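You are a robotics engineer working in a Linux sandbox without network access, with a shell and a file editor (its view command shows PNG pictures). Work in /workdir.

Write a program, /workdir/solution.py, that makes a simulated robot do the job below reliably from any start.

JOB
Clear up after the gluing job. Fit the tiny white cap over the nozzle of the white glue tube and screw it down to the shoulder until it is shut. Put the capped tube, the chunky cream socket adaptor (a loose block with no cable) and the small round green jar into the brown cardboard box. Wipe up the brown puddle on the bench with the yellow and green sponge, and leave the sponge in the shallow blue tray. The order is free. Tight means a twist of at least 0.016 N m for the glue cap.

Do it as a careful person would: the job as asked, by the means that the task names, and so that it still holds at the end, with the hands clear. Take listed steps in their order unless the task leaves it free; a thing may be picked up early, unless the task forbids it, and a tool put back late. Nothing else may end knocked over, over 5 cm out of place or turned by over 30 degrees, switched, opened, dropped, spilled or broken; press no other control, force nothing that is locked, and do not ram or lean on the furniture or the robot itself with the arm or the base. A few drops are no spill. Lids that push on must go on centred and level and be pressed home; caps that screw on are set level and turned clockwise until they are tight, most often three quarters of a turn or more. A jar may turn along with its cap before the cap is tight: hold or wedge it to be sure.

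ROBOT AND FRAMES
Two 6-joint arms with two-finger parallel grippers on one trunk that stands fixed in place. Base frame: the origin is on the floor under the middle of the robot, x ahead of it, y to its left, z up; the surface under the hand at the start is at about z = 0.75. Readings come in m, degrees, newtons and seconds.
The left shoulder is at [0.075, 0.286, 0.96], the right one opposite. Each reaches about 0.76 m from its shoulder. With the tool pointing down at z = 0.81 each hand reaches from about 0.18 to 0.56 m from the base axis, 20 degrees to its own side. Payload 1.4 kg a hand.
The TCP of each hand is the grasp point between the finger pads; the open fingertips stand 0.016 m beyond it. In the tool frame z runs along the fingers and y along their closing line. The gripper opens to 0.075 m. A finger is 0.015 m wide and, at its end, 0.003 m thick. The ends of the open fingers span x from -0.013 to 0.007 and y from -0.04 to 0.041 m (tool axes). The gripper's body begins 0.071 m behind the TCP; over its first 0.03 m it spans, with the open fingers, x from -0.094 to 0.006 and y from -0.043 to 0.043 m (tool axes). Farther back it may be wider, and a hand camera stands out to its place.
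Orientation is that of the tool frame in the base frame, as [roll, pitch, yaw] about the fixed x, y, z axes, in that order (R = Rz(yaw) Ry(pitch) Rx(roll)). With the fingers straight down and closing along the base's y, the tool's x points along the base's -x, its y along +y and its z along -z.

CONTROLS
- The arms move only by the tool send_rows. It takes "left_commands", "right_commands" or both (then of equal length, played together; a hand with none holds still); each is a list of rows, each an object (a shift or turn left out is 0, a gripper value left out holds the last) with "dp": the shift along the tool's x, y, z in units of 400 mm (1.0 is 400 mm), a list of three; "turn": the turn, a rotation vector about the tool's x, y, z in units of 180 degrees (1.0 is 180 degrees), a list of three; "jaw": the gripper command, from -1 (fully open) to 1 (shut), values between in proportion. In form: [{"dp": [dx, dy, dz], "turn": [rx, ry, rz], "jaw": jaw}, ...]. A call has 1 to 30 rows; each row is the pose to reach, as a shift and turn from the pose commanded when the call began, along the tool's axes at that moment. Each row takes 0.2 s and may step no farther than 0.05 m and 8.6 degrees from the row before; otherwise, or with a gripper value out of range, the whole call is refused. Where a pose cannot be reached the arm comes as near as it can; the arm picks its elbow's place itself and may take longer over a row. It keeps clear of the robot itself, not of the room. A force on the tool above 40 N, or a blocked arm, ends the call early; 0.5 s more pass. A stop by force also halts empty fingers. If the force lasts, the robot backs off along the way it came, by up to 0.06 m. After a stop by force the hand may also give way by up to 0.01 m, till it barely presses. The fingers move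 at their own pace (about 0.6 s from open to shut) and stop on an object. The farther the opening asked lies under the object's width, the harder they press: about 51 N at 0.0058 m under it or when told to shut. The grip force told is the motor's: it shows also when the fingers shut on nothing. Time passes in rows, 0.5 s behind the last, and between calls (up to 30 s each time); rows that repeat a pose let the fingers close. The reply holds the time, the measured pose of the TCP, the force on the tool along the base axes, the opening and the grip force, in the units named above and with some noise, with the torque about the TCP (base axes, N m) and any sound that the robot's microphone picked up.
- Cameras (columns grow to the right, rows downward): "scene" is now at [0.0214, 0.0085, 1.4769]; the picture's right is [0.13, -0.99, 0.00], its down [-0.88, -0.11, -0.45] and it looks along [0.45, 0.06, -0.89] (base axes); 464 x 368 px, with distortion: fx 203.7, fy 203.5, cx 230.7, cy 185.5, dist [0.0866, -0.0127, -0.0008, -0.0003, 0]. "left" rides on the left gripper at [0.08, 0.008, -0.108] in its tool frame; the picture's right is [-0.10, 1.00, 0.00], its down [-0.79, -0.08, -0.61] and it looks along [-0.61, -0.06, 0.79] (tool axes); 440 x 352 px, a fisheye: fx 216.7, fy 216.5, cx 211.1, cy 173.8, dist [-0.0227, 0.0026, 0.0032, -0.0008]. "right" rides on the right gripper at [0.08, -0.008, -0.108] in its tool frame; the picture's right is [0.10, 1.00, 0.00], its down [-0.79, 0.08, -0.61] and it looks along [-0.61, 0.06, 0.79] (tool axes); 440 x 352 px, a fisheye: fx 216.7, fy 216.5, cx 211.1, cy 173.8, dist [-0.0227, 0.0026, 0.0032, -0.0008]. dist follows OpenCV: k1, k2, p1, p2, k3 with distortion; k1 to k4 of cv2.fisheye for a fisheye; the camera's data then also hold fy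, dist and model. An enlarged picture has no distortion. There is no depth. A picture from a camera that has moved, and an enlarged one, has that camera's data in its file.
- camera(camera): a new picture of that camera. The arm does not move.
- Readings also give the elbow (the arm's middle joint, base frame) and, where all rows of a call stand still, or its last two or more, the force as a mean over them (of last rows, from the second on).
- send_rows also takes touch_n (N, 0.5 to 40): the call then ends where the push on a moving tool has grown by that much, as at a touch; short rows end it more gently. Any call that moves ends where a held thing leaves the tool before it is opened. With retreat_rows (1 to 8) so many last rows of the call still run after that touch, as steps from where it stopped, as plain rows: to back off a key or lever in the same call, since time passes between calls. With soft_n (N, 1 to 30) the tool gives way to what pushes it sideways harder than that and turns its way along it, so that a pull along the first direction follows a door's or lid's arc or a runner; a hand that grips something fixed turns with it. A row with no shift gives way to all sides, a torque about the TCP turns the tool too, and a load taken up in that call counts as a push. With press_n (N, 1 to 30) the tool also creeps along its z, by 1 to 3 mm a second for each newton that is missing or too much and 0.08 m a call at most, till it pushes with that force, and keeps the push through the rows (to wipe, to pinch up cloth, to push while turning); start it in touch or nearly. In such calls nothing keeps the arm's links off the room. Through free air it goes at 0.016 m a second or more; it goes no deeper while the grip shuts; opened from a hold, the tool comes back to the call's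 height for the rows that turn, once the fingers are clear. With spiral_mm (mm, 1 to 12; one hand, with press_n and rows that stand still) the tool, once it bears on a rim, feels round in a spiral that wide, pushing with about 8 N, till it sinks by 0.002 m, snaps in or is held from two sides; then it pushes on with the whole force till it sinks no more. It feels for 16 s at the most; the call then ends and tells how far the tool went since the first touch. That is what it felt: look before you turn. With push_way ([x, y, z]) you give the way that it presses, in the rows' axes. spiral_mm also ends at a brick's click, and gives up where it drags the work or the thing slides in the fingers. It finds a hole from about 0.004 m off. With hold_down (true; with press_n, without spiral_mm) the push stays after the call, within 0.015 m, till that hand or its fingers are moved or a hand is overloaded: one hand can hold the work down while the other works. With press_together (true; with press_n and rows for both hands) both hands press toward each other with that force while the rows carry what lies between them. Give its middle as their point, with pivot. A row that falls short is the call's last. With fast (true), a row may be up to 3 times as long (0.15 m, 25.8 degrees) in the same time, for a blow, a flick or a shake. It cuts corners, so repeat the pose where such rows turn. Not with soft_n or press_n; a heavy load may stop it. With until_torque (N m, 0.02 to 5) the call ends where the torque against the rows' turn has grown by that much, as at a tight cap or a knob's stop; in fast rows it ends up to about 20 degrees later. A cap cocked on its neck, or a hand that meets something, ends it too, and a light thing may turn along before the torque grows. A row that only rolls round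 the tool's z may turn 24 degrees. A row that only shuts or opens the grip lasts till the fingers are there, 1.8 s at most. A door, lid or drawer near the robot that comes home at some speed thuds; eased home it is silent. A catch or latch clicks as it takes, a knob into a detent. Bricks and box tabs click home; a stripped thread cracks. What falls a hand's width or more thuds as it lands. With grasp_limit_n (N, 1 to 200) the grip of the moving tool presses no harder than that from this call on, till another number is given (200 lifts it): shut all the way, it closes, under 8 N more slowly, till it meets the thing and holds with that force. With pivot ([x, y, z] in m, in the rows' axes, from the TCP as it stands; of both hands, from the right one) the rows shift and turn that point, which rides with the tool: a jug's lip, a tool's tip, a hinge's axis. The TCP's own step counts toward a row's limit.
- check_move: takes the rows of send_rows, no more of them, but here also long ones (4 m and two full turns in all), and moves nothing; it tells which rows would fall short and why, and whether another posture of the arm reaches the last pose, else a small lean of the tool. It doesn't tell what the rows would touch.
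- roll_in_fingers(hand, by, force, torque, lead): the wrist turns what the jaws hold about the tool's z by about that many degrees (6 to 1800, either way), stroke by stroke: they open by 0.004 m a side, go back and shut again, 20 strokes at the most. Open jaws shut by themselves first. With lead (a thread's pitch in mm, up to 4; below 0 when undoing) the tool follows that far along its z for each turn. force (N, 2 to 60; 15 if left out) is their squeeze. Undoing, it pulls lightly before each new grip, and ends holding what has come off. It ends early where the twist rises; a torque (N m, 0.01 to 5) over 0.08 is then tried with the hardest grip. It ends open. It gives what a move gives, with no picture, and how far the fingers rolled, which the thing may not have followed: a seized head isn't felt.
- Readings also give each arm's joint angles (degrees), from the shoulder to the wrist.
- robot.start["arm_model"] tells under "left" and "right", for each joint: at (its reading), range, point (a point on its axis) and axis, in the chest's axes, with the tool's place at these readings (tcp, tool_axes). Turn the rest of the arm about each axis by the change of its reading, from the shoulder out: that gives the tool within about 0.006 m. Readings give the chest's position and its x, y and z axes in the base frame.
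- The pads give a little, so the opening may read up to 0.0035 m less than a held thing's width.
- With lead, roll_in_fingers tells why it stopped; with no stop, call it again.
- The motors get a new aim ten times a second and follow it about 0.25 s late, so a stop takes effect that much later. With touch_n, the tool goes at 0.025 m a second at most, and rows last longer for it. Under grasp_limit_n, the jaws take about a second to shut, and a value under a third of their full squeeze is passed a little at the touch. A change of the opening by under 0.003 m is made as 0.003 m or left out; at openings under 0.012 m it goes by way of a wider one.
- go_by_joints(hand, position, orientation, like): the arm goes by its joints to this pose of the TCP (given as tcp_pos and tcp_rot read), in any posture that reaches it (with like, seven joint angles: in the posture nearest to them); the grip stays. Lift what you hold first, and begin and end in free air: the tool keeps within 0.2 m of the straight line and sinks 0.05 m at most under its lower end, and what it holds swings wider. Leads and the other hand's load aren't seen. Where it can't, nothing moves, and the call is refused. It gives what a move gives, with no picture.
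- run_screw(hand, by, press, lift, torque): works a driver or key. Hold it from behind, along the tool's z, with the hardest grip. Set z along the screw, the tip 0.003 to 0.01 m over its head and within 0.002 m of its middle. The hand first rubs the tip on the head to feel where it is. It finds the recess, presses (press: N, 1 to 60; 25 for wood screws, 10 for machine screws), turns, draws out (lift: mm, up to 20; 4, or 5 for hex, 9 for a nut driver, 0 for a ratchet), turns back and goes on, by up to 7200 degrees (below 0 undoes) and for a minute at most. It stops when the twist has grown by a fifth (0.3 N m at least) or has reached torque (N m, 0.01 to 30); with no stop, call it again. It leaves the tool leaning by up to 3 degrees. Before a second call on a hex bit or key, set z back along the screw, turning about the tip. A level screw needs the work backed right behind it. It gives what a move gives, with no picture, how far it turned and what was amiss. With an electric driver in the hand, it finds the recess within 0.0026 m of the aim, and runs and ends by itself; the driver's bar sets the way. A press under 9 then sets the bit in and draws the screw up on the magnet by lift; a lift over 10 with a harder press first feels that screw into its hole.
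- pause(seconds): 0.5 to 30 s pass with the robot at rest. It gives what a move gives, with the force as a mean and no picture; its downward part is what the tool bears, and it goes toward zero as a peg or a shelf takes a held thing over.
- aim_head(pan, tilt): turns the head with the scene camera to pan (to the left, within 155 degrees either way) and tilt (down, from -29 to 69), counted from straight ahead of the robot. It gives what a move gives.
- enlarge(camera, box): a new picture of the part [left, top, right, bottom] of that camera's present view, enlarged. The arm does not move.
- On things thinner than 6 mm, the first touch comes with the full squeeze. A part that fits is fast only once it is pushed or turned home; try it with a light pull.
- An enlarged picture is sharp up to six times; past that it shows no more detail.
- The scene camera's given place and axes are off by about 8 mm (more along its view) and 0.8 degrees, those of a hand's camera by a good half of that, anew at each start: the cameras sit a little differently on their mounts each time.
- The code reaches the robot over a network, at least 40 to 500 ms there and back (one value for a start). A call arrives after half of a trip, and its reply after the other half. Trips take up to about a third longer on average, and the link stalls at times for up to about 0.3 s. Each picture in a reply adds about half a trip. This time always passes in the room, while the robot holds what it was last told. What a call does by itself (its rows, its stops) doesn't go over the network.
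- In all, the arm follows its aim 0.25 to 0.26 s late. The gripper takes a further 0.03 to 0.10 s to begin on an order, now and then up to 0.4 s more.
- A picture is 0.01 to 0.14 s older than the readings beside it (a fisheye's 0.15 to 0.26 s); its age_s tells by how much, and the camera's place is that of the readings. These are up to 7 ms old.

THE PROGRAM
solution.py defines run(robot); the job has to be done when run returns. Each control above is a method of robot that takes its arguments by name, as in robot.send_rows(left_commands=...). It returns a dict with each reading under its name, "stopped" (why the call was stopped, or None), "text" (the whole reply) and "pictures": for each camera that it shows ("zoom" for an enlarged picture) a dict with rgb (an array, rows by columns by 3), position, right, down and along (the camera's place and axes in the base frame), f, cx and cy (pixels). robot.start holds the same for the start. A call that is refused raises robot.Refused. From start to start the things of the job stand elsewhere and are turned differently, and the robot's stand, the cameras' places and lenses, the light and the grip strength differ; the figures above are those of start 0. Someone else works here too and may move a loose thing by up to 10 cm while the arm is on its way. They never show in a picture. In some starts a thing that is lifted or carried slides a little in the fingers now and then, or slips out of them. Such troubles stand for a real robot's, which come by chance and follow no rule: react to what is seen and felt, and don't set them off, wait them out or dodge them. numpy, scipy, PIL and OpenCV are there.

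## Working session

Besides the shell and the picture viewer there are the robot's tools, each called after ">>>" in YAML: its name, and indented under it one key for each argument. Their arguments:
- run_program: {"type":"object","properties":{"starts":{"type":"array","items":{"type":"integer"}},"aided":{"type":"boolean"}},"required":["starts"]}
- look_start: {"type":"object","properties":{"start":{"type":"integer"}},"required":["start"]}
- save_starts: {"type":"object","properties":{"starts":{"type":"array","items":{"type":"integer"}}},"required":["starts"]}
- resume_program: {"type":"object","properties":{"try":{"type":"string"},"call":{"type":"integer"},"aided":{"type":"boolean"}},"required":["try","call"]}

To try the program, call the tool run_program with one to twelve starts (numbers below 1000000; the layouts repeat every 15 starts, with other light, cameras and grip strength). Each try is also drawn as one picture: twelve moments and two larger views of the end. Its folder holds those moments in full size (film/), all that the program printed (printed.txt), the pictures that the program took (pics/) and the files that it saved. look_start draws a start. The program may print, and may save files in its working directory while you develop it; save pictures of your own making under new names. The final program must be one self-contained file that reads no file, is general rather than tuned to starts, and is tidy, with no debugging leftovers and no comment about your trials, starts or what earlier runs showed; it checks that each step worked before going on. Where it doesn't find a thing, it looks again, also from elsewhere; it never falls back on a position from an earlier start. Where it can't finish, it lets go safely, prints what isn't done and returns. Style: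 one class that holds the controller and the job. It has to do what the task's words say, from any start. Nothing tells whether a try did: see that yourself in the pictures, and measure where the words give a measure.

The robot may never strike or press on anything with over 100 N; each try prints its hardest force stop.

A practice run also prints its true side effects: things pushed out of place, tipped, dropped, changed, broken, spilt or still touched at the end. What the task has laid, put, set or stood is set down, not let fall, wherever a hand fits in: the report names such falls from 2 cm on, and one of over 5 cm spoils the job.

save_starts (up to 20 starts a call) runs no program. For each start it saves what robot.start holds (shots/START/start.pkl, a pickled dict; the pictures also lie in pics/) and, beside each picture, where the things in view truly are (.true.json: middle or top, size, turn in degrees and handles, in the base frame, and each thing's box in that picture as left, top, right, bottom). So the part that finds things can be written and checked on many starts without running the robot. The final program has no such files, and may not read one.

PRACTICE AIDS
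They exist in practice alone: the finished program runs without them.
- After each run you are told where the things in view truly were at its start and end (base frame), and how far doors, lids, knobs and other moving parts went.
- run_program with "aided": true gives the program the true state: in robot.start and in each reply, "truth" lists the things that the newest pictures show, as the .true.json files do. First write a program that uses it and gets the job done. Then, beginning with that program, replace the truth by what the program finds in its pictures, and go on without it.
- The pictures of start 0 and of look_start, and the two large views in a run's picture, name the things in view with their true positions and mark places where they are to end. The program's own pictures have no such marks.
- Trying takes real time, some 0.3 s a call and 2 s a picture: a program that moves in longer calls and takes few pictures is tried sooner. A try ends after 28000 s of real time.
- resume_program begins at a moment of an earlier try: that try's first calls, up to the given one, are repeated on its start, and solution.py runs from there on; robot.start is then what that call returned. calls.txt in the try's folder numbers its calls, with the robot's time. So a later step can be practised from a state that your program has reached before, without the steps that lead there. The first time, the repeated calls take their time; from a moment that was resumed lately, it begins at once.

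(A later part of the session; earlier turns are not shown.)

View /tmp/a.png

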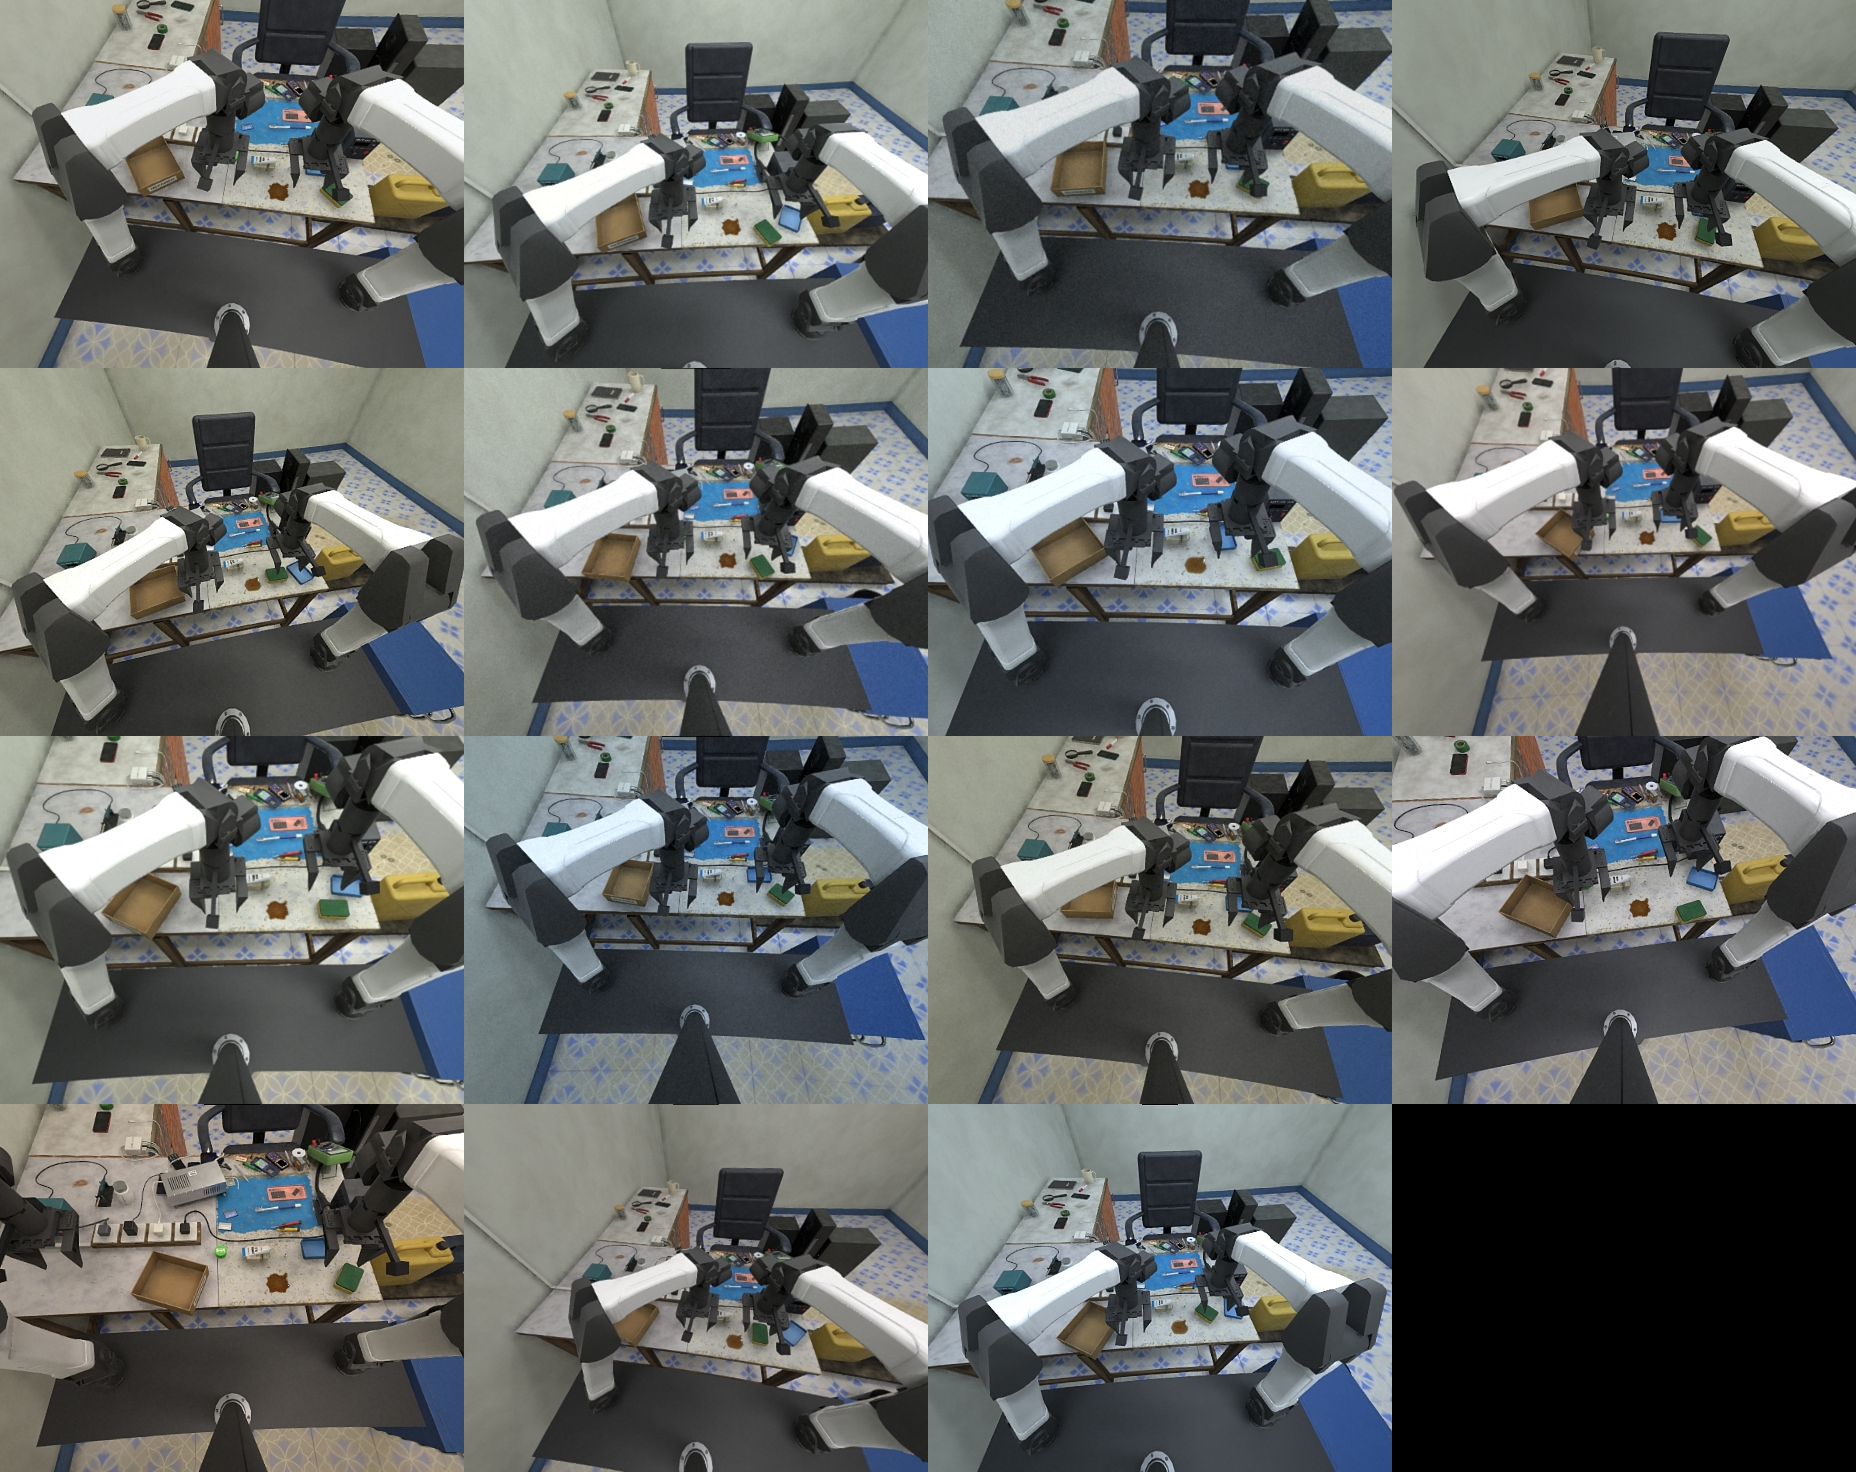

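```bash
mkdir -p /workdir/dev; cd /workdir/dev; cat > base.py <<'EOF'
import numpy as np, cv2, pickle, json
from scipy.spatial.transform import Rotation as Rot

DOWN = np.diag([-1.0, 1.0, -1.0])
def rz(d): return Rot.from_euler('z', d, degrees=True).as_matrix()
def ry(d): return Rot.from_euler('y', d, degrees=True).as_matrix()
def rx(d): return Rot.from_euler('x', d, degrees=True).as_matrix()

class Base:
    def __init__(s, robot):
        s.robot = robot
        s.r = robot.start
        s.cmd = {h: s.pose(h) for h in ('left', 'right')}
        s.jaw = {'left': -1.0, 'right': -1.0}
        s.n = 0
    def pose(s, h):
        return np.array(s.r[h + '_tcp_pos']), Rot.from_euler('xyz', s.r[h + '_tcp_rot'], degrees=True).as_matrix()
    def save(s, tag, r=None):
        s.n += 1
        pickle.dump(r or s.r, open('r%03d_%s.pkl' % (s.n, tag), 'wb'))
    def rows(s, h, p, R, n, jaw):
        p0, R0 = s.cmd[h]
        dp = R0.T @ (p - p0); rv = Rot.from_matrix(R0.T @ R).as_rotvec()
        return [dict(dp=list(dp * k / n / 0.4), turn=list(rv * k / n / np.pi), jaw=jaw) for k in range(1, n + 1)]
    def move(s, step=0.04, hold=0, **kw):
        goals = {h: kw.pop(h) for h in ('left', 'right') if h in kw}
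        n = 1
        for h, g in goals.items():
            p0, R0 = s.cmd[h]
            n = max(n, int(np.ceil(np.linalg.norm(np.array(g[0]) - p0) / step)), int(np.ceil(np.degrees(Rot.from_matrix(R0.T @ g[1]).magnitude()) / 8.0)))
        args = {}
        for h, g in goals.items():
            if len(g) > 2: s.jaw[h] = g[2]
            rows = s.rows(h, np.array(g[0]), g[1], n, s.jaw[h])
            args[h + '_commands'] = rows + [rows[-1]] * hold
        s.r = s.robot.send_rows(**args, **kw)
        for h, g in goals.items():
            s.cmd[h] = (np.array(g[0], float), g[1])
            p, R = s.pose(h)
            print('%.1f' % s.r['clock'], h, 'cmd', np.round(g[0], 4), 'err mm', np.round((p - g[0]) * 1000, 1), 'rot err', np.round(np.degrees(Rot.from_matrix(R @ g[1].T).as_rotvec()), 1), 'F', s.r[h + '_ft_force'], 'w', s.r[h + '_width'], 'j', s.r[h + '_joint angles'], s.r['stopped'], list(s.r.get('pictures', {})))
        return s.r
EOF
cat > e1.py <<'EOF'
def run(robot):
    b = Base(robot)
    r = b.move(left=([0.27, 0.42, 1.0], DOWN), right=([0.27, -0.48, 1.0], DOWN))
    print(r['text']); print(r.keys())
    r = robot.aim_head(pan=-5, tilt=60); print(r['text'], list(r['pictures'])); b.save('head', r)
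    r = robot.enlarge(camera='scene', box=[190, 120, 290, 200]); print(r['text'], {k:(v if k!='rgb' else v.shape) for k,v in r['pictures']['zoom'].items()}); b.save('zoom', r)
    r = robot.enlarge(camera='scene', box=[100, 100, 340, 240]); b.save('zoom', r)
    r = b.move(right=([0.42, -0.12, 0.90], DOWN)); b.save('m', r)
    r = robot.camera(camera='right'); b.save('cam', r)
    r = robot.enlarge(camera='right', box=[110, 60, 330, 236]); print({k:(v if k!='rgb' else v.shape) for k,v in r['pictures']['zoom'].items()}); b.save('zoom', r)
    r = b.move(right=([0.52, -0.12, 0.87], DOWN)); b.save('m', r)
    r = robot.enlarge(camera='right', box=[110, 60, 330, 236]); b.save('zoom', r)
    r = b.move(right=([0.51, -0.17, 0.81], DOWN)); b.save('m', r)
    r = robot.enlarge(camera='right', box=[150, 100, 290, 212]); b.save('zoom', r)
    r = b.move(right=([0.51, -0.17, 0.81], DOWN, 1.0), hold=4); b.save('m', r)
    r = robot.enlarge(camera='right', box=[150, 100, 290, 212]); b.save('zoom', r)
EOF
cat base.py e1.py > ../solution.py
```

```text
(no output)
```

>>> run_program:
  starts: [0]
  aided: true

```text
start 0: the program ran to its end; ended at 13 s after 13 calls; force stops 0; side effects: sponge was laid on the spill, not wiped over it; picture: runs/003_start0/film.png
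truly, at the start (base frame, m): screen glue tube middle [0.5, -0.058, 0.796], turned 89.0 degrees; box for repaired phones middle [0.429, 0.378, 0.78], turned 37.0 degrees; cream socket adaptor middle [0.5, -0.064, 0.769], turned 90.0 degrees; flux jar middle [0.52, 0.07, 0.762], turned 90.0 degrees; sponge middle [0.402, -0.338, 0.766]; parts tray top [0.52, -0.29, 0.751], turned 88.0 degrees; green flux lid middle [0.52, 0.07, 0.771], turned 90.0 degrees; parts tray middle [0.52, -0.29, 0.759], turned 90.0 degrees; yellow screwdriver middle [0.613, -0.178, 0.756], turned 87.0 degrees; hot air heat knob middle [0.569, -0.402, 0.808], turned to -0.0 degrees (shut -120.0, open 120.0); hot air station flex middle [0.613, -0.032, 0.757]; red screwdriver middle [0.636, -0.188, 0.756], turned 98.0 degrees; hot air station plug middle [0.61, 0.2, 0.783], turned 90.0 degrees; hot air switch middle [0.574, -0.445, 0.807], turned to 12.0 degrees (shut 12.0, open -12.0)
truly, at the end (base frame, m): screen glue tube middle [0.5, -0.058, 0.796], turned 89.0 degrees; box for repaired phones middle [0.429, 0.378, 0.78], turned 37.0 degrees; cream socket adaptor middle [0.5, -0.064, 0.769], turned 90.0 degrees; flux jar middle [0.52, 0.07, 0.762], turned 90.0 degrees; sponge middle [0.402, -0.338, 0.766]; parts tray top [0.52, -0.29, 0.751], turned 88.0 degrees; glue cap middle [0.5, -0.17, 0.76], turned 90.0 degrees; parts tray middle [0.52, -0.29, 0.759], turned 90.0 degrees; yellow screwdriver middle [0.613, -0.178, 0.756], turned 87.0 degrees; red screwdriver middle [0.636, -0.188, 0.756], turned 98.0 degrees; hot air station flex middle [0.613, -0.032, 0.757]; hot air heat knob middle [0.569, -0.402, 0.808], turned to -0.0 degrees (shut -120.0, open 120.0); green flux lid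 middle [0.52, 0.07, 0.771], turned 90.0 degrees; board brush middle [0.725, -0.17, 0.758], turned 94.0 degrees; hot air cradle middle [0.693, -0.338, 0.78], turned 90.0 degrees; hot air handpiece middle [0.684, -0.338, 0.795], turned -180.0 degrees
truly, parts that move: hot air heat knob turns from -120 (shut) to 120 (open) degrees: -0 at the start, -0 to -0 on the way, -0 at the end; hot air switch turns from 12 (shut) to -12 (open) degrees: 12 at the start, 12 to 12 on the way, 12 at the end
[0.0, 1.0, 0.0], [0.0, 0.0, 1.0]]
head pan, tilt: [7.2, 62.9]
dict_keys(['stopped', 'text', 'clock', 'left_tcp_pos', 'left_tcp_rot', 'left_ft_force', 'left_ft_torque', 'left_width', 'left_gripper_force', 'left_joint angles', 'left_elbow', 'right_tcp_pos', 'right_tcp_rot', 'right_ft_force', 'right_ft_torque', 'right_width', 'right_gripper_force', 'right_joint angles', 'right_elbow', "left joints allow a turn about the tool's z of", "right joints allow a turn about the tool's z of", 'chest position', 'chest axes', 'head pan, tilt', 'truth', 'pictures'])
clock: 3.8
left_tcp_pos: [0.2702, 0.4189, 1.0001]
left_tcp_rot: [179.7, -0.2, -179.9]
left_ft_force: [-3.3, -2.0, -1.2]
left_ft_torque: [0.01, 0.03, 0.03]
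left_width: 0.075
left_gripper_force: 0.0
left_joint angles: [-24.8, 2.0, 0.0, 98.0, 80.0, 90.3, -24.7]
left_elbow: [0.087, 0.312, 1.2238]
right_tcp_pos: [0.2694, -0.4802, 0.9975]
right_tcp_rot: [-179.6, 0.0, 179.8]
right_ft_force: [-2.9, 2.0, -2.1]
right_ft_torque: [-0.06, -0.09, 0.02]
right_width: 0.075
right_gripper_force: 0.1
right_joint angles: [-35.3, 8.3, 0.0, 91.7, 79.8, 90.3, -35.1]
right_elbow: [0.1071, -0.3339, 1.2211]
chest position: [0.0, -0.0002, 0.96]
chest axes: [[1.0, 0.0, 0.0], [0.0, 1.0, 0.0], [0.0, 0.0, 1.0]]
head pan, tilt: [-5.0, 59.9] []
4.67 times; it has an f, cx and cy of its own {'position': array([ 0.0257, -0.0064,  1.4806]), 'right': array([-0.0878, -0.9961,  0.    ]), 'down': array([-0.8618,  0.076 , -0.5015]), 'along': array([ 0.4996, -0.044 , -0.8652]), 'f': 950.6, 'cx': 189.0, 'cy': 304.4, 'age_s': 0.133, 'rgb': (374, 464, 3)}
7.3 right cmd [ 0.42 -0.12  0.9 ] err mm [-0.1 -1.9  1.9] rot err [ 0.6 -0.5  0. ] F [-9.0, -3.3, -2.2] w 0.075 j [23.6, 39.3, 0.0, 69.3, 70.7, 89.6, 23.6] None []
{'position': array([ 0.3399, -0.1309,  1.0088]), 'right': array([-0.0994,  0.995 ,  0.0108]), 'down': array([0.7811, 0.0713, 0.6204]), 'along': array([ 0.6165,  0.0701, -0.7842]), 'f': 346.6, 'cx': 197.6, 'cy': 277.9, 'age_s': 0.16, 'rgb': (440, 440, 3)}
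9.3 right cmd [ 0.52 -0.12  0.87] err mm [-8.   6.3 10.7] rot err [ 2.2 -4.9 -0.4] F [-10.9, -3.8, -2.1] w 0.075 j [20.4, 66.0, 0.0, 24.9, 83.8, 89.6, 20.8] None []
10.7 right cmd [ 0.51 -0.17  0.81] err mm [-28.3   0.3   1.1] rot err [-0.1  1.4 -0.4] F [11.8, 4.1, -0.4] w 0.075 j [15.5, 57.5, 0.0, 58.2, 65.8, 89.7, 15.9] None []
13.1 right cmd [ 0.51 -0.17  0.81] err mm [-27.6   0.2   0.7] rot err [ 0.   0.8 -0.2] F [5.8, 2.3, -1.5] w 0.0 j [15.5, 56.8, 0.0, 59.3, 64.6, 89.8, 15.7] None []
```

```bash
cd /workdir/runs/003_start0; ls . pics; cat printed.txt | head -60; cat calls.txt
```

```text
.:
calls.txt
film
film.png
pics
printed.txt
r001_head.pkl
r002_zoom.pkl
r003_zoom.pkl
r004_m.pkl
r005_cam.pkl
r006_zoom.pkl
r007_m.pkl
r008_zoom.pkl
r009_m.pkl
r010_zoom.pkl
r011_m.pkl
r012_zoom.pkl
solution.py

pics:
000_left.json
000_left.png
000_right.json
000_right.png
000_scene.json
000_scene.png
003_zoom.json
003_zoom.png
004_zoom.json
004_zoom.png
007_right.json
007_right.png
008_zoom.json
008_zoom.png
010_zoom.json
010_zoom.png
012_zoom.json
012_zoom.png
015_zoom.json
015_zoom.png
2.4 left cmd [0.27 0.42 1.  ] err mm [ 0.3 -1.2  0. ] rot err [ 0.3  0.2 -0. ] F [-3.9, -1.8, -2.3] w 0.075 j [-24.8, 2.0, 0.0, 98.0, 80.0, 90.4, -24.8] None []
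2.4 right cmd [ 0.27 -0.48  1.  ] err mm [-0.7  0.3 -2.4] rot err [-0.3  0.  -0.1] F [-4.6, 4.1, -3.3] w 0.075 j [-35.3, 8.3, 0.0, 91.7, 79.8, 90.2, -35.1] None []
clock: 2.4
left_tcp_pos: [0.2703, 0.4188, 1.0]
left_tcp_rot: [179.7, -0.2, -180.0]
left_ft_force: [-3.9, -1.8, -2.3]
left_ft_torque: [-0.03, -0.01, 0.03]
left_width: 0.075
left_gripper_force: 0.1
left_joint angles: [-24.8, 2.0, 0.0, 98.0, 80.0, 90.4, -24.8]
left_elbow: [0.087, 0.312, 1.2238]
right_tcp_pos: [0.2693, -0.4797, 0.9976]
right_tcp_rot: [-179.7, 0.0, 179.9]
right_ft_force: [-4.6, 4.1, -3.3]
right_ft_torque: [-0.08, 0.01, -0.07]
right_width: 0.075
right_gripper_force: 0.0
right_joint angles: [-35.3, 8.3, 0.0, 91.7, 79.8, 90.2, -35.1]
right_elbow: [0.1071, -0.3331, 1.2209]
left joints allow a turn about the tool's z of: [90.0, -150.0]
right joints allow a turn about the tool's z of: [160.0, -80.0]
chest position: [0.0, -0.0002, 0.96]
chest axes: [[1.0, 0.0, 0.0], [0.0, 1.0, 0.0], [0.0, 0.0, 1.0]]
head pan, tilt: [7.2, 62.9]
dict_keys(['stopped', 'text', 'clock', 'left_tcp_pos', 'left_tcp_rot', 'left_ft_force', 'left_ft_torque', 'left_width', 'left_gripper_force', 'left_joint angles', 'left_elbow', 'right_tcp_pos', 'right_tcp_rot', 'right_ft_force', 'right_ft_torque', 'right_width', 'right_gripper_force', 'right_joint angles', 'right_elbow', "left joints allow a turn about the tool's z of", "right joints allow a turn about the tool's z of", 'chest position', 'chest axes', 'head pan, tilt', 'truth', 'pictures'])
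clock: 3.8
left_tcp_pos: [0.2702, 0.4189, 1.0001]
left_tcp_rot: [179.7, -0.2, -179.9]
left_ft_force: [-3.3, -2.0, -1.2]
left_ft_torque: [0.01, 0.03, 0.03]
left_width: 0.075
left_gripper_force: 0.0
left_joint angles: [-24.8, 2.0, 0.0, 98.0, 80.0, 90.3, -24.7]
left_elbow: [0.087, 0.312, 1.2238]
right_tcp_pos: [0.2694, -0.4802, 0.9975]
right_tcp_rot: [-179.6, 0.0, 179.8]
right_ft_force: [-2.9, 2.0, -2.1]
right_ft_torque: [-0.06, -0.09, 0.02]
right_width: 0.075
right_gripper_force: 0.1
right_joint angles: [-35.3, 8.3, 0.0, 91.7, 79.8, 90.3, -35.1]
right_elbow: [0.1071, -0.3339, 1.2211]
chest position: [0.0, -0.0002, 0.96]
chest axes: [[1.0, 0.0, 0.0], [0.0, 1.0, 0.0], [0.0, 0.0, 1.0]]
head pan, tilt: [-5.0, 59.9] []
4.67 times; it has an f, cx and cy of its own {'position': array([ 0.0257, -0.0064,  1.4806]), 'right': array([-0.0878, -0.9961,  0.    ]), 'down': array([-0.8618,  0.076 , -0.5015]), 'along': array([ 0.4996, -0.044 , -0.8652]), 'f': 950.6, 'cx': 189.0, 'cy': 304.4, 'age_s': 0.133, 'rgb': (374, 464, 3)}
7.3 right cmd [ 0.42 -0.12  0.9 ] err mm [-0.1 -1.9  1.9] rot err [ 0.6 -0.5  0. ] F [-9.0, -3.3, -2.2] w 0.075 j [23.6, 39.3, 0.0, 69.3, 70.7, 89.6, 23.6] None []
{'position': array([ 0.3399, -0.1309,  1.0088]), 'right': array([-0.0994,  0.995 ,  0.0108]), 'down': array([0.7811, 0.0713, 0.6204]), 'along': array([ 0.6165,  0.0701, -0.7842]), 'f': 346.6, 'cx': 197.6, 'cy': 277.9, 'age_s': 0.16, 'rgb': (440, 440, 3)}
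9.3 right cmd [ 0.52 -0.12  0.87] err mm [-8.   6.3 10.7] rot err [ 2.2 -4.9 -0.4] F [-10.9, -3.8, -2.1] w 0.075 j [20.4, 66.0, 0.0, 24.9, 83.8, 89.6, 20.8] None []
10.7 right cmd [ 0.51 -0.17  0.81] err mm [-28.3   0.3   1.1] rot err [-0.1  1.4 -0.4] F [11.8, 4.1, -0.4] w 0.075 j [15.5, 57.5, 0.0, 58.2, 65.8, 89.7, 15.9] None []
13.1 right cmd [ 0.51 -0.17  0.81] err mm [-27.6   0.2   0.7] rot err [ 0.   0.8 -0.2] F [5.8, 2.3, -1.5] w 0.0 j [15.5, 56.8, 0.0, 59.3, 64.6, 89.8, 15.7] None []
1 2.4 s send_rows
2 3.8 s aim_head
3 4.0 s enlarge
4 4.3 s enlarge
5 7.3 s send_rows
6 7.6 s camera
7 7.9 s enlarge
8 9.3 s send_rows
9 9.5 s enlarge
10 10.7 s send_rows
11 10.9 s enlarge
12 13.1 s send_rows
13 13.2 s enlarge
```

View /workdir/runs/003_start0/film.png

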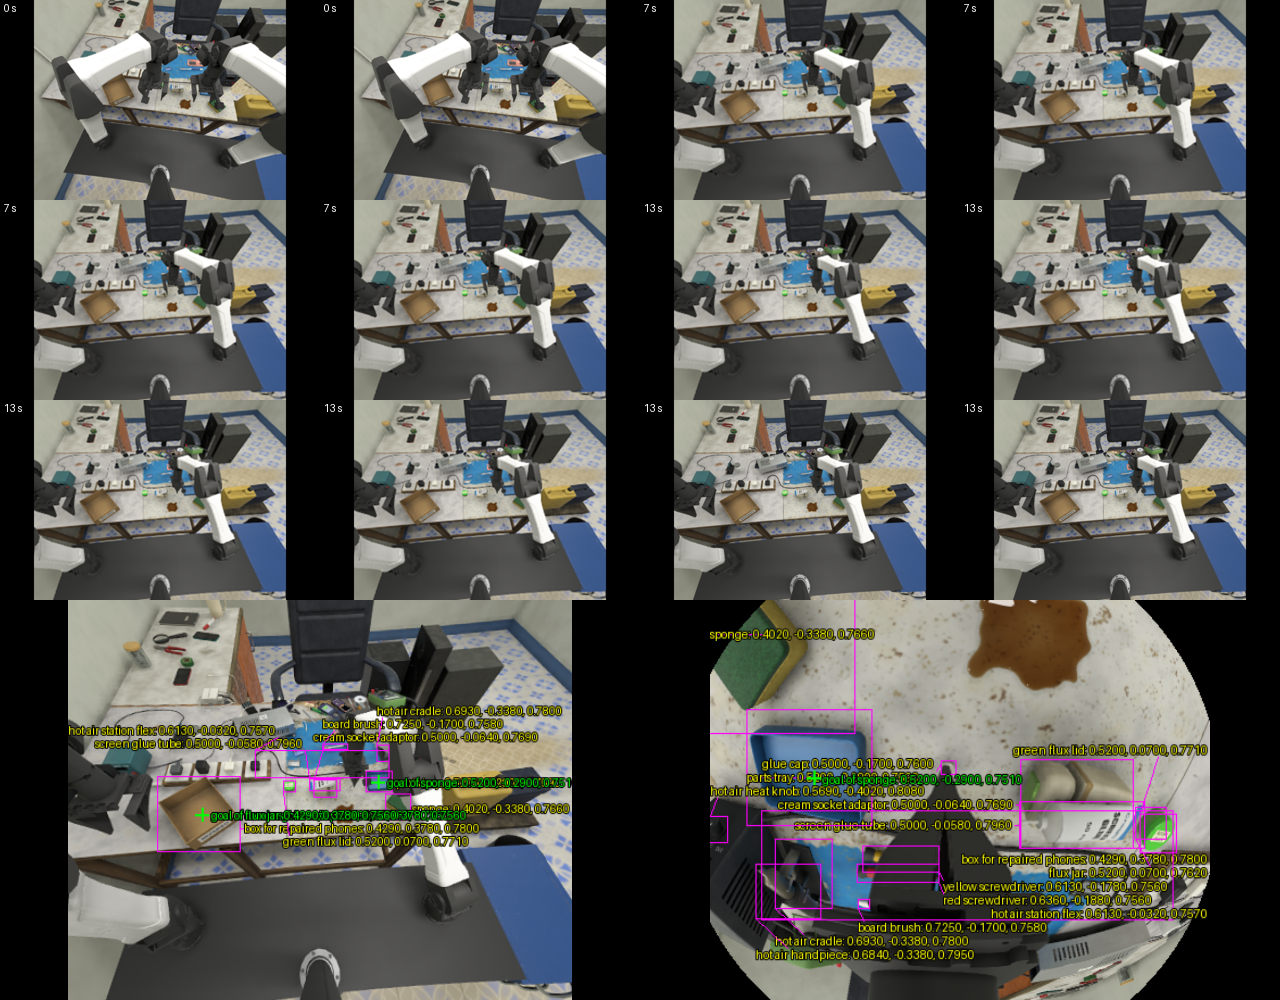

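```bash
cd /workdir/dev; cat > mos.py <<'EOF'
import sys, cv2, numpy as np
def mosaic(files, out, cols=3, scale=1.0, label=True):
    ims=[cv2.imread(f) if isinstance(f,str) else f for f in files]
    ims=[cv2.resize(i,None,fx=scale,fy=scale,interpolation=cv2.INTER_CUBIC if scale>1 else cv2.INTER_AREA) for i in ims]
    H=max(i.shape[0] for i in ims); W=max(i.shape[1] for i in ims)
    rows=(len(ims)+cols-1)//cols
    M=np.zeros((rows*H,cols*W,3),np.uint8)
    for k,i in enumerate(ims):
        y,x=k//cols*H,k%cols*W
        M[y:y+i.shape[0],x:x+i.shape[1]]=i
        if label and isinstance(files[k],str): cv2.putText(M,files[k][-24:-4],(x+3,y+12),0,0.4,(0,0,255),1)
    cv2.imwrite(out,M)
if __name__=='__main__':
    mosaic(sys.argv[3:], '/tmp/a.png', int(sys.argv[1]), float(sys.argv[2]))
EOF
cd ../runs/003_start0/pics; python3 /workdir/dev/mos.py 3 1.4 003_zoom.png 004_zoom.png 007_right.png 008_zoom.png 010_zoom.png 012_zoom.png 015_zoom.png
```

```text
(no output)
```

View /tmp/a.png

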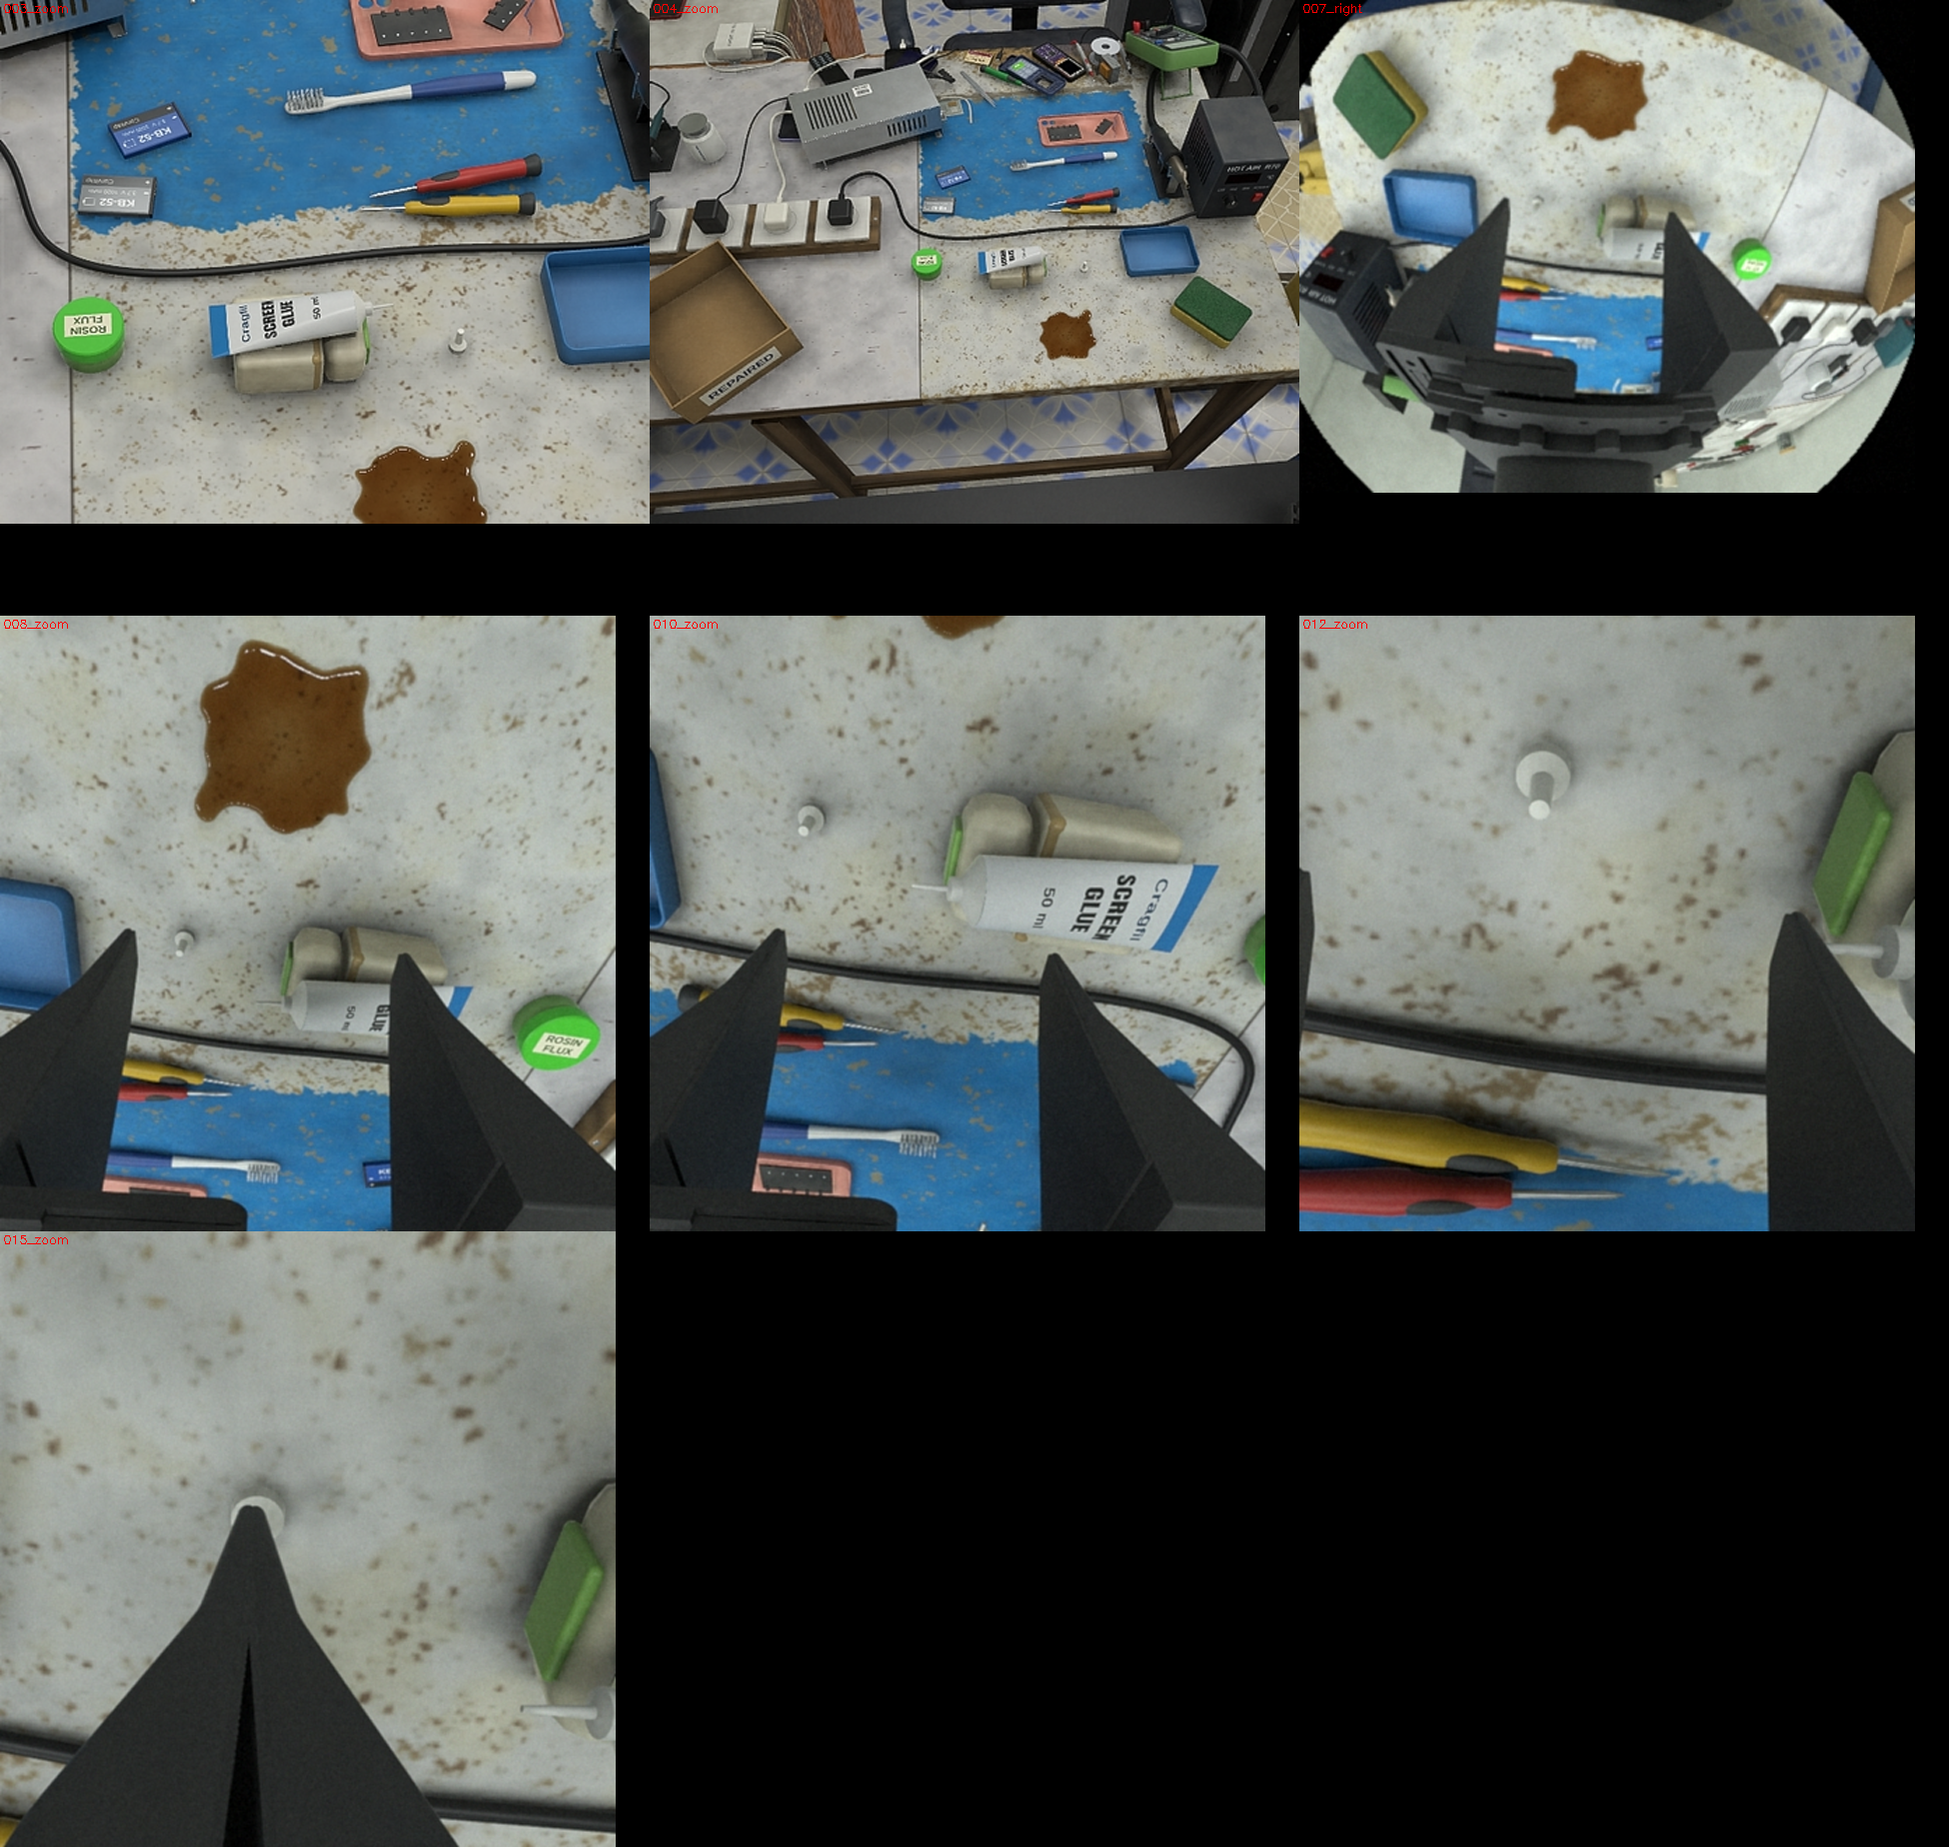

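```bash
cd /workdir/dev; cat > kin.py <<'EOF'
import numpy as np, pickle
from scipy.spatial.transform import Rotation as Rot
from base import *
class Arm:
    def __init__(s, m, chest):
        k=[0,1,3,4,5,6]
        s.q0=np.radians(np.array(m['at'])[k]); s.lim=np.radians(np.array(m['range'])[k])
        s.pt=np.array(m['point'])[k]+chest; s.ax=np.array(m['axis'])[k]; s.ax/=np.linalg.norm(s.ax,axis=1)[:,None]
        s.tcp=np.array(m['tcp'])+chest; s.R=Rot.from_matrix(np.array(m['tool_axes']).T).as_matrix()
    def fk(s,q):
        R=np.eye(3); t=np.zeros(3); P=[];A=[]
        for p,a,d in zip(s.pt,s.ax,q-s.q0):
            P.append(R@p+t); A.append(R@a)
            Rj=cv2.Rodrigues(a*d)[0]
            t=t+R@(p-Rj@p); R=R@Rj
        return R@s.tcp+t, R@s.R, np.array(P), np.array(A)
    def ik(s,p,R,q=None,margin=0.0):
        q=s.q0.copy() if q is None else q.copy()
        for i in range(60):
            pc,Rc,P,A=s.fk(q)
            e=np.r_[p-pc,0.2*cv2.Rodrigues(R@Rc.T)[0].ravel()]
            if np.linalg.norm(e)<1e-4: break
            J=np.vstack([np.cross(A,pc-P).T,0.2*A.T])
            dq=np.linalg.solve(J.T@J+1e-4*np.eye(6),J.T@e)
            dq*=min(1,0.4/np.abs(dq).max())
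            q=np.clip(q+dq,s.lim[:,0]+margin,s.lim[:,1]-margin)
        return q,np.linalg.norm(e)
d=pickle.load(open('/workdir/shots/0/start.pkl','rb'))
ARM={h:Arm(d['arm_model'][h],np.array(d['chest position'])) for h in ('left','right')}
def frame(z,x):
    z=np.array(z,float); z/=np.linalg.norm(z); x=np.array(x,float); x=x-z*(x@z); x/=np.linalg.norm(x)
    return np.array([x,np.cross(z,x),z]).T
def show(h,p,R,tag=''):
    q,e=ARM[h].ik(np.array(p,float),R); print(tag,h,np.round(p,3),np.round(np.degrees(q)),'err %.4f'%e)
if __name__=='__main__':
    np.set_printoptions(suppress=True)
    for j,h in (([23.6, 39.3, 69.3, 70.7, 89.6, 23.6],'right'),([-24.8, 2.0,98.0, 80.0, 90.4, -24.8],'left')):
        p,R,P,A=ARM[h].fk(np.radians(j)); print(p,R.round(3))
    for p in ([0.5,-0.17,0.768],[0.55,-0.17,0.768],[0.55,-0.17,0.82],[0.57,-0.29,0.79],[0.57,-0.29,0.85]):
        show('right',p,DOWN)
    for p in ([0.5,-0.065,0.805],[0.55,-0.065,0.805],[0.5,-0.115,0.805],[0.45,-0.115,0.805]):
        for lean,side in ((0,0),(30,0),(40,0),(45,0),(30,15),(20,20),(40,10)):
            for sgn in (1,-1):
                R=frame([np.tan(np.radians(side)),-np.tan(np.radians(lean)),-1],[0,sgn,0])
                show('left',p,R,'lean %d side %d x%+d'%(lean,side,sgn))
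EOF
python3 kin.py | awk '!/lean/ || /err 0.000/'
```

```text
[ 0.420069   -0.1223508   0.90237209] [[-1.    -0.     0.009]
 [-0.     1.     0.011]
 [-0.009  0.011 -1.   ]]
[0.27052616 0.41867623 1.00021119] [[-1.    -0.    -0.003]
 [-0.     1.     0.006]
 [ 0.003  0.006 -1.   ]]
 right [ 0.5   -0.17   0.768] [15. 64. 55. 61. 90. 15.] err 0.0000
 right [ 0.55  -0.17   0.768] [14. 79. 25. 75. 90. 14.] err 0.0149
 right [ 0.55 -0.17  0.82] [14. 74. 25. 79. 90. 14.] err 0.0194
 right [ 0.57 -0.29  0.79] [ 1. 77. 25. 77. 90.  1.] err 0.0187
 right [ 0.57 -0.29  0.85] [ 1. 70. 25. 79. 90.  1.] err 0.0306
lean 30 side 0 x+1 left [ 0.5   -0.065  0.805] [ 36.  70.  36.  55.  66. -50.] err 0.0001
lean 40 side 0 x+1 left [ 0.5   -0.065  0.805] [ 34.  61.  56.  38.  58. -49.] err 0.0000
lean 45 side 0 x+1 left [ 0.5   -0.065  0.805] [ 32.  59.  63.  30.  53. -48.] err 0.0001
lean 30 side 15 x+1 left [ 0.5   -0.065  0.805] [ 39.  55.  68.  28.  76. -51.] err 0.0000
lean 20 side 20 x+1 left [ 0.5   -0.065  0.805] [ 43.  58.  62.  33.  89. -50.] err 0.0000
lean 40 side 10 x+1 left [ 0.5   -0.065  0.805] [ 35.  54.  72.  22.  64. -51.] err 0.0000
lean 45 side 0 x+1 left [ 0.55  -0.065  0.805] [ 30.  78.  24.  51.  52. -51.] err 0.0001
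lean 30 side 15 x+1 left [ 0.55  -0.065  0.805] [ 36.  68.  43.  41.  75. -54.] err 0.0000
lean 20 side 20 x+1 left [ 0.55  -0.065  0.805] [ 39.  72.  34.  47.  87. -53.] err 0.0001
lean 40 side 10 x+1 left [ 0.55  -0.065  0.805] [ 32.  66.  48.  35.  62. -53.] err 0.0000
lean 40 side 0 x+1 left [ 0.5   -0.115  0.805] [ 38.  72.  35.  46.  59. -45.] err 0.0001
lean 45 side 0 x+1 left [ 0.5   -0.115  0.805] [ 37.  67.  47.  35.  55. -43.] err 0.0000
lean 30 side 15 x+1 left [ 0.5   -0.115  0.805] [ 43.  64.  50.  36.  78. -48.] err 0.0001
lean 20 side 20 x+1 left [ 0.5   -0.115  0.805] [ 47.  71.  37.  45.  91. -47.] err 0.0000
lean 40 side 10 x+1 left [ 0.5   -0.115  0.805] [ 40.  61.  58.  27.  66. -47.] err 0.0001
lean 30 side 0 x+1 left [ 0.45  -0.115  0.805] [ 43.  65.  46.  47.  69. -42.] err 0.0001
lean 40 side 0 x+1 left [ 0.45  -0.115  0.805] [ 41.  57.  64.  30.  61. -41.] err 0.0000
lean 45 side 0 x+1 left [ 0.45  -0.115  0.805] [ 40.  55.  71.  21.  57. -40.] err 0.0000
lean 30 side 15 x+1 left [ 0.45  -0.115  0.805] [ 47.  54.  70.  25.  80. -44.] err 0.0000
lean 20 side 20 x+1 left [ 0.45  -0.115  0.805] [ 51.  58.  61.  34.  93. -43.] err 0.0000
lean 40 side 10 x+1 left [ 0.45  -0.115  0.805] [ 43.  52.  77.  17.  68. -43.] err 0.0000
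```

```bash
cd /workdir/dev; cat > e2.py <<'EOF'
def frame(z,x):
    z=np.array(z,float); z/=np.linalg.norm(z); x=np.array(x,float); x=x-z*(x@z); x/=np.linalg.norm(x)
    return np.array([x,np.cross(z,x),z]).T
def run(robot):
    b = Base(robot)
    r = b.move(left=([0.27, 0.42, 1.0], DOWN), right=([0.27, -0.48, 1.0], DOWN))
    robot.aim_head(pan=-5, tilt=60)
    r = robot.camera(camera='scene'); b.save('scene', r)
    for box in ([190, 120, 290, 200],[190, 170, 290, 250],[270, 120, 370, 200],[270, 170, 370, 250],[110, 120, 210, 200],[110, 170, 210, 250]):
        r = robot.enlarge(camera='scene', box=box); b.save('zoom', r)
    RL = frame([0.3,-1,0],[0,0,1])
    r = b.move(left=([0.38, 0.1, 0.92], frame([0.3,-1,-1],[0,-1,0])))
    r = b.move(left=([0.40, -0.02, 0.92], RL))
    r = b.move(right=([0.36, -0.22, 0.95], DOWN))
    r = robot.enlarge(camera='scene', box=[120, 90, 340, 266]); b.save('zoom', r)
    r = robot.camera(camera='left'); b.save('left', r)
    r = robot.camera(camera='right'); b.save('right', r)
    r = robot.check_move(right_commands=[dict(dp=[-0.5,0,0])]); print(r['text'], r.keys())
    r = b.move(left=([0.27, 0.42, 1.0], DOWN))
    for p in ([0.40,-0.15,0.90],[0.45,-0.15,0.85],[0.35,-0.15,0.85],[0.40,-0.25,0.86],[0.40,-0.05,0.86]):
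        r = b.move(right=(p, DOWN), hold=2)
        r = robot.enlarge(camera='right', box=[90, 10, 330, 202]); b.save('rz', r)
    p=np.array([0.42,-0.12,0.95]); b.move(right=(p, DOWN), hold=2)
    for ax in range(3):
        for d in (1,1,1,1,1,-1,-1,-1,-1,-1,-1):
            p[ax]+=d*0.001
            b.move(right=(p.copy(), DOWN))
EOF
cat base.py e2.py > ../solution.py
```

```text
(no output)
```

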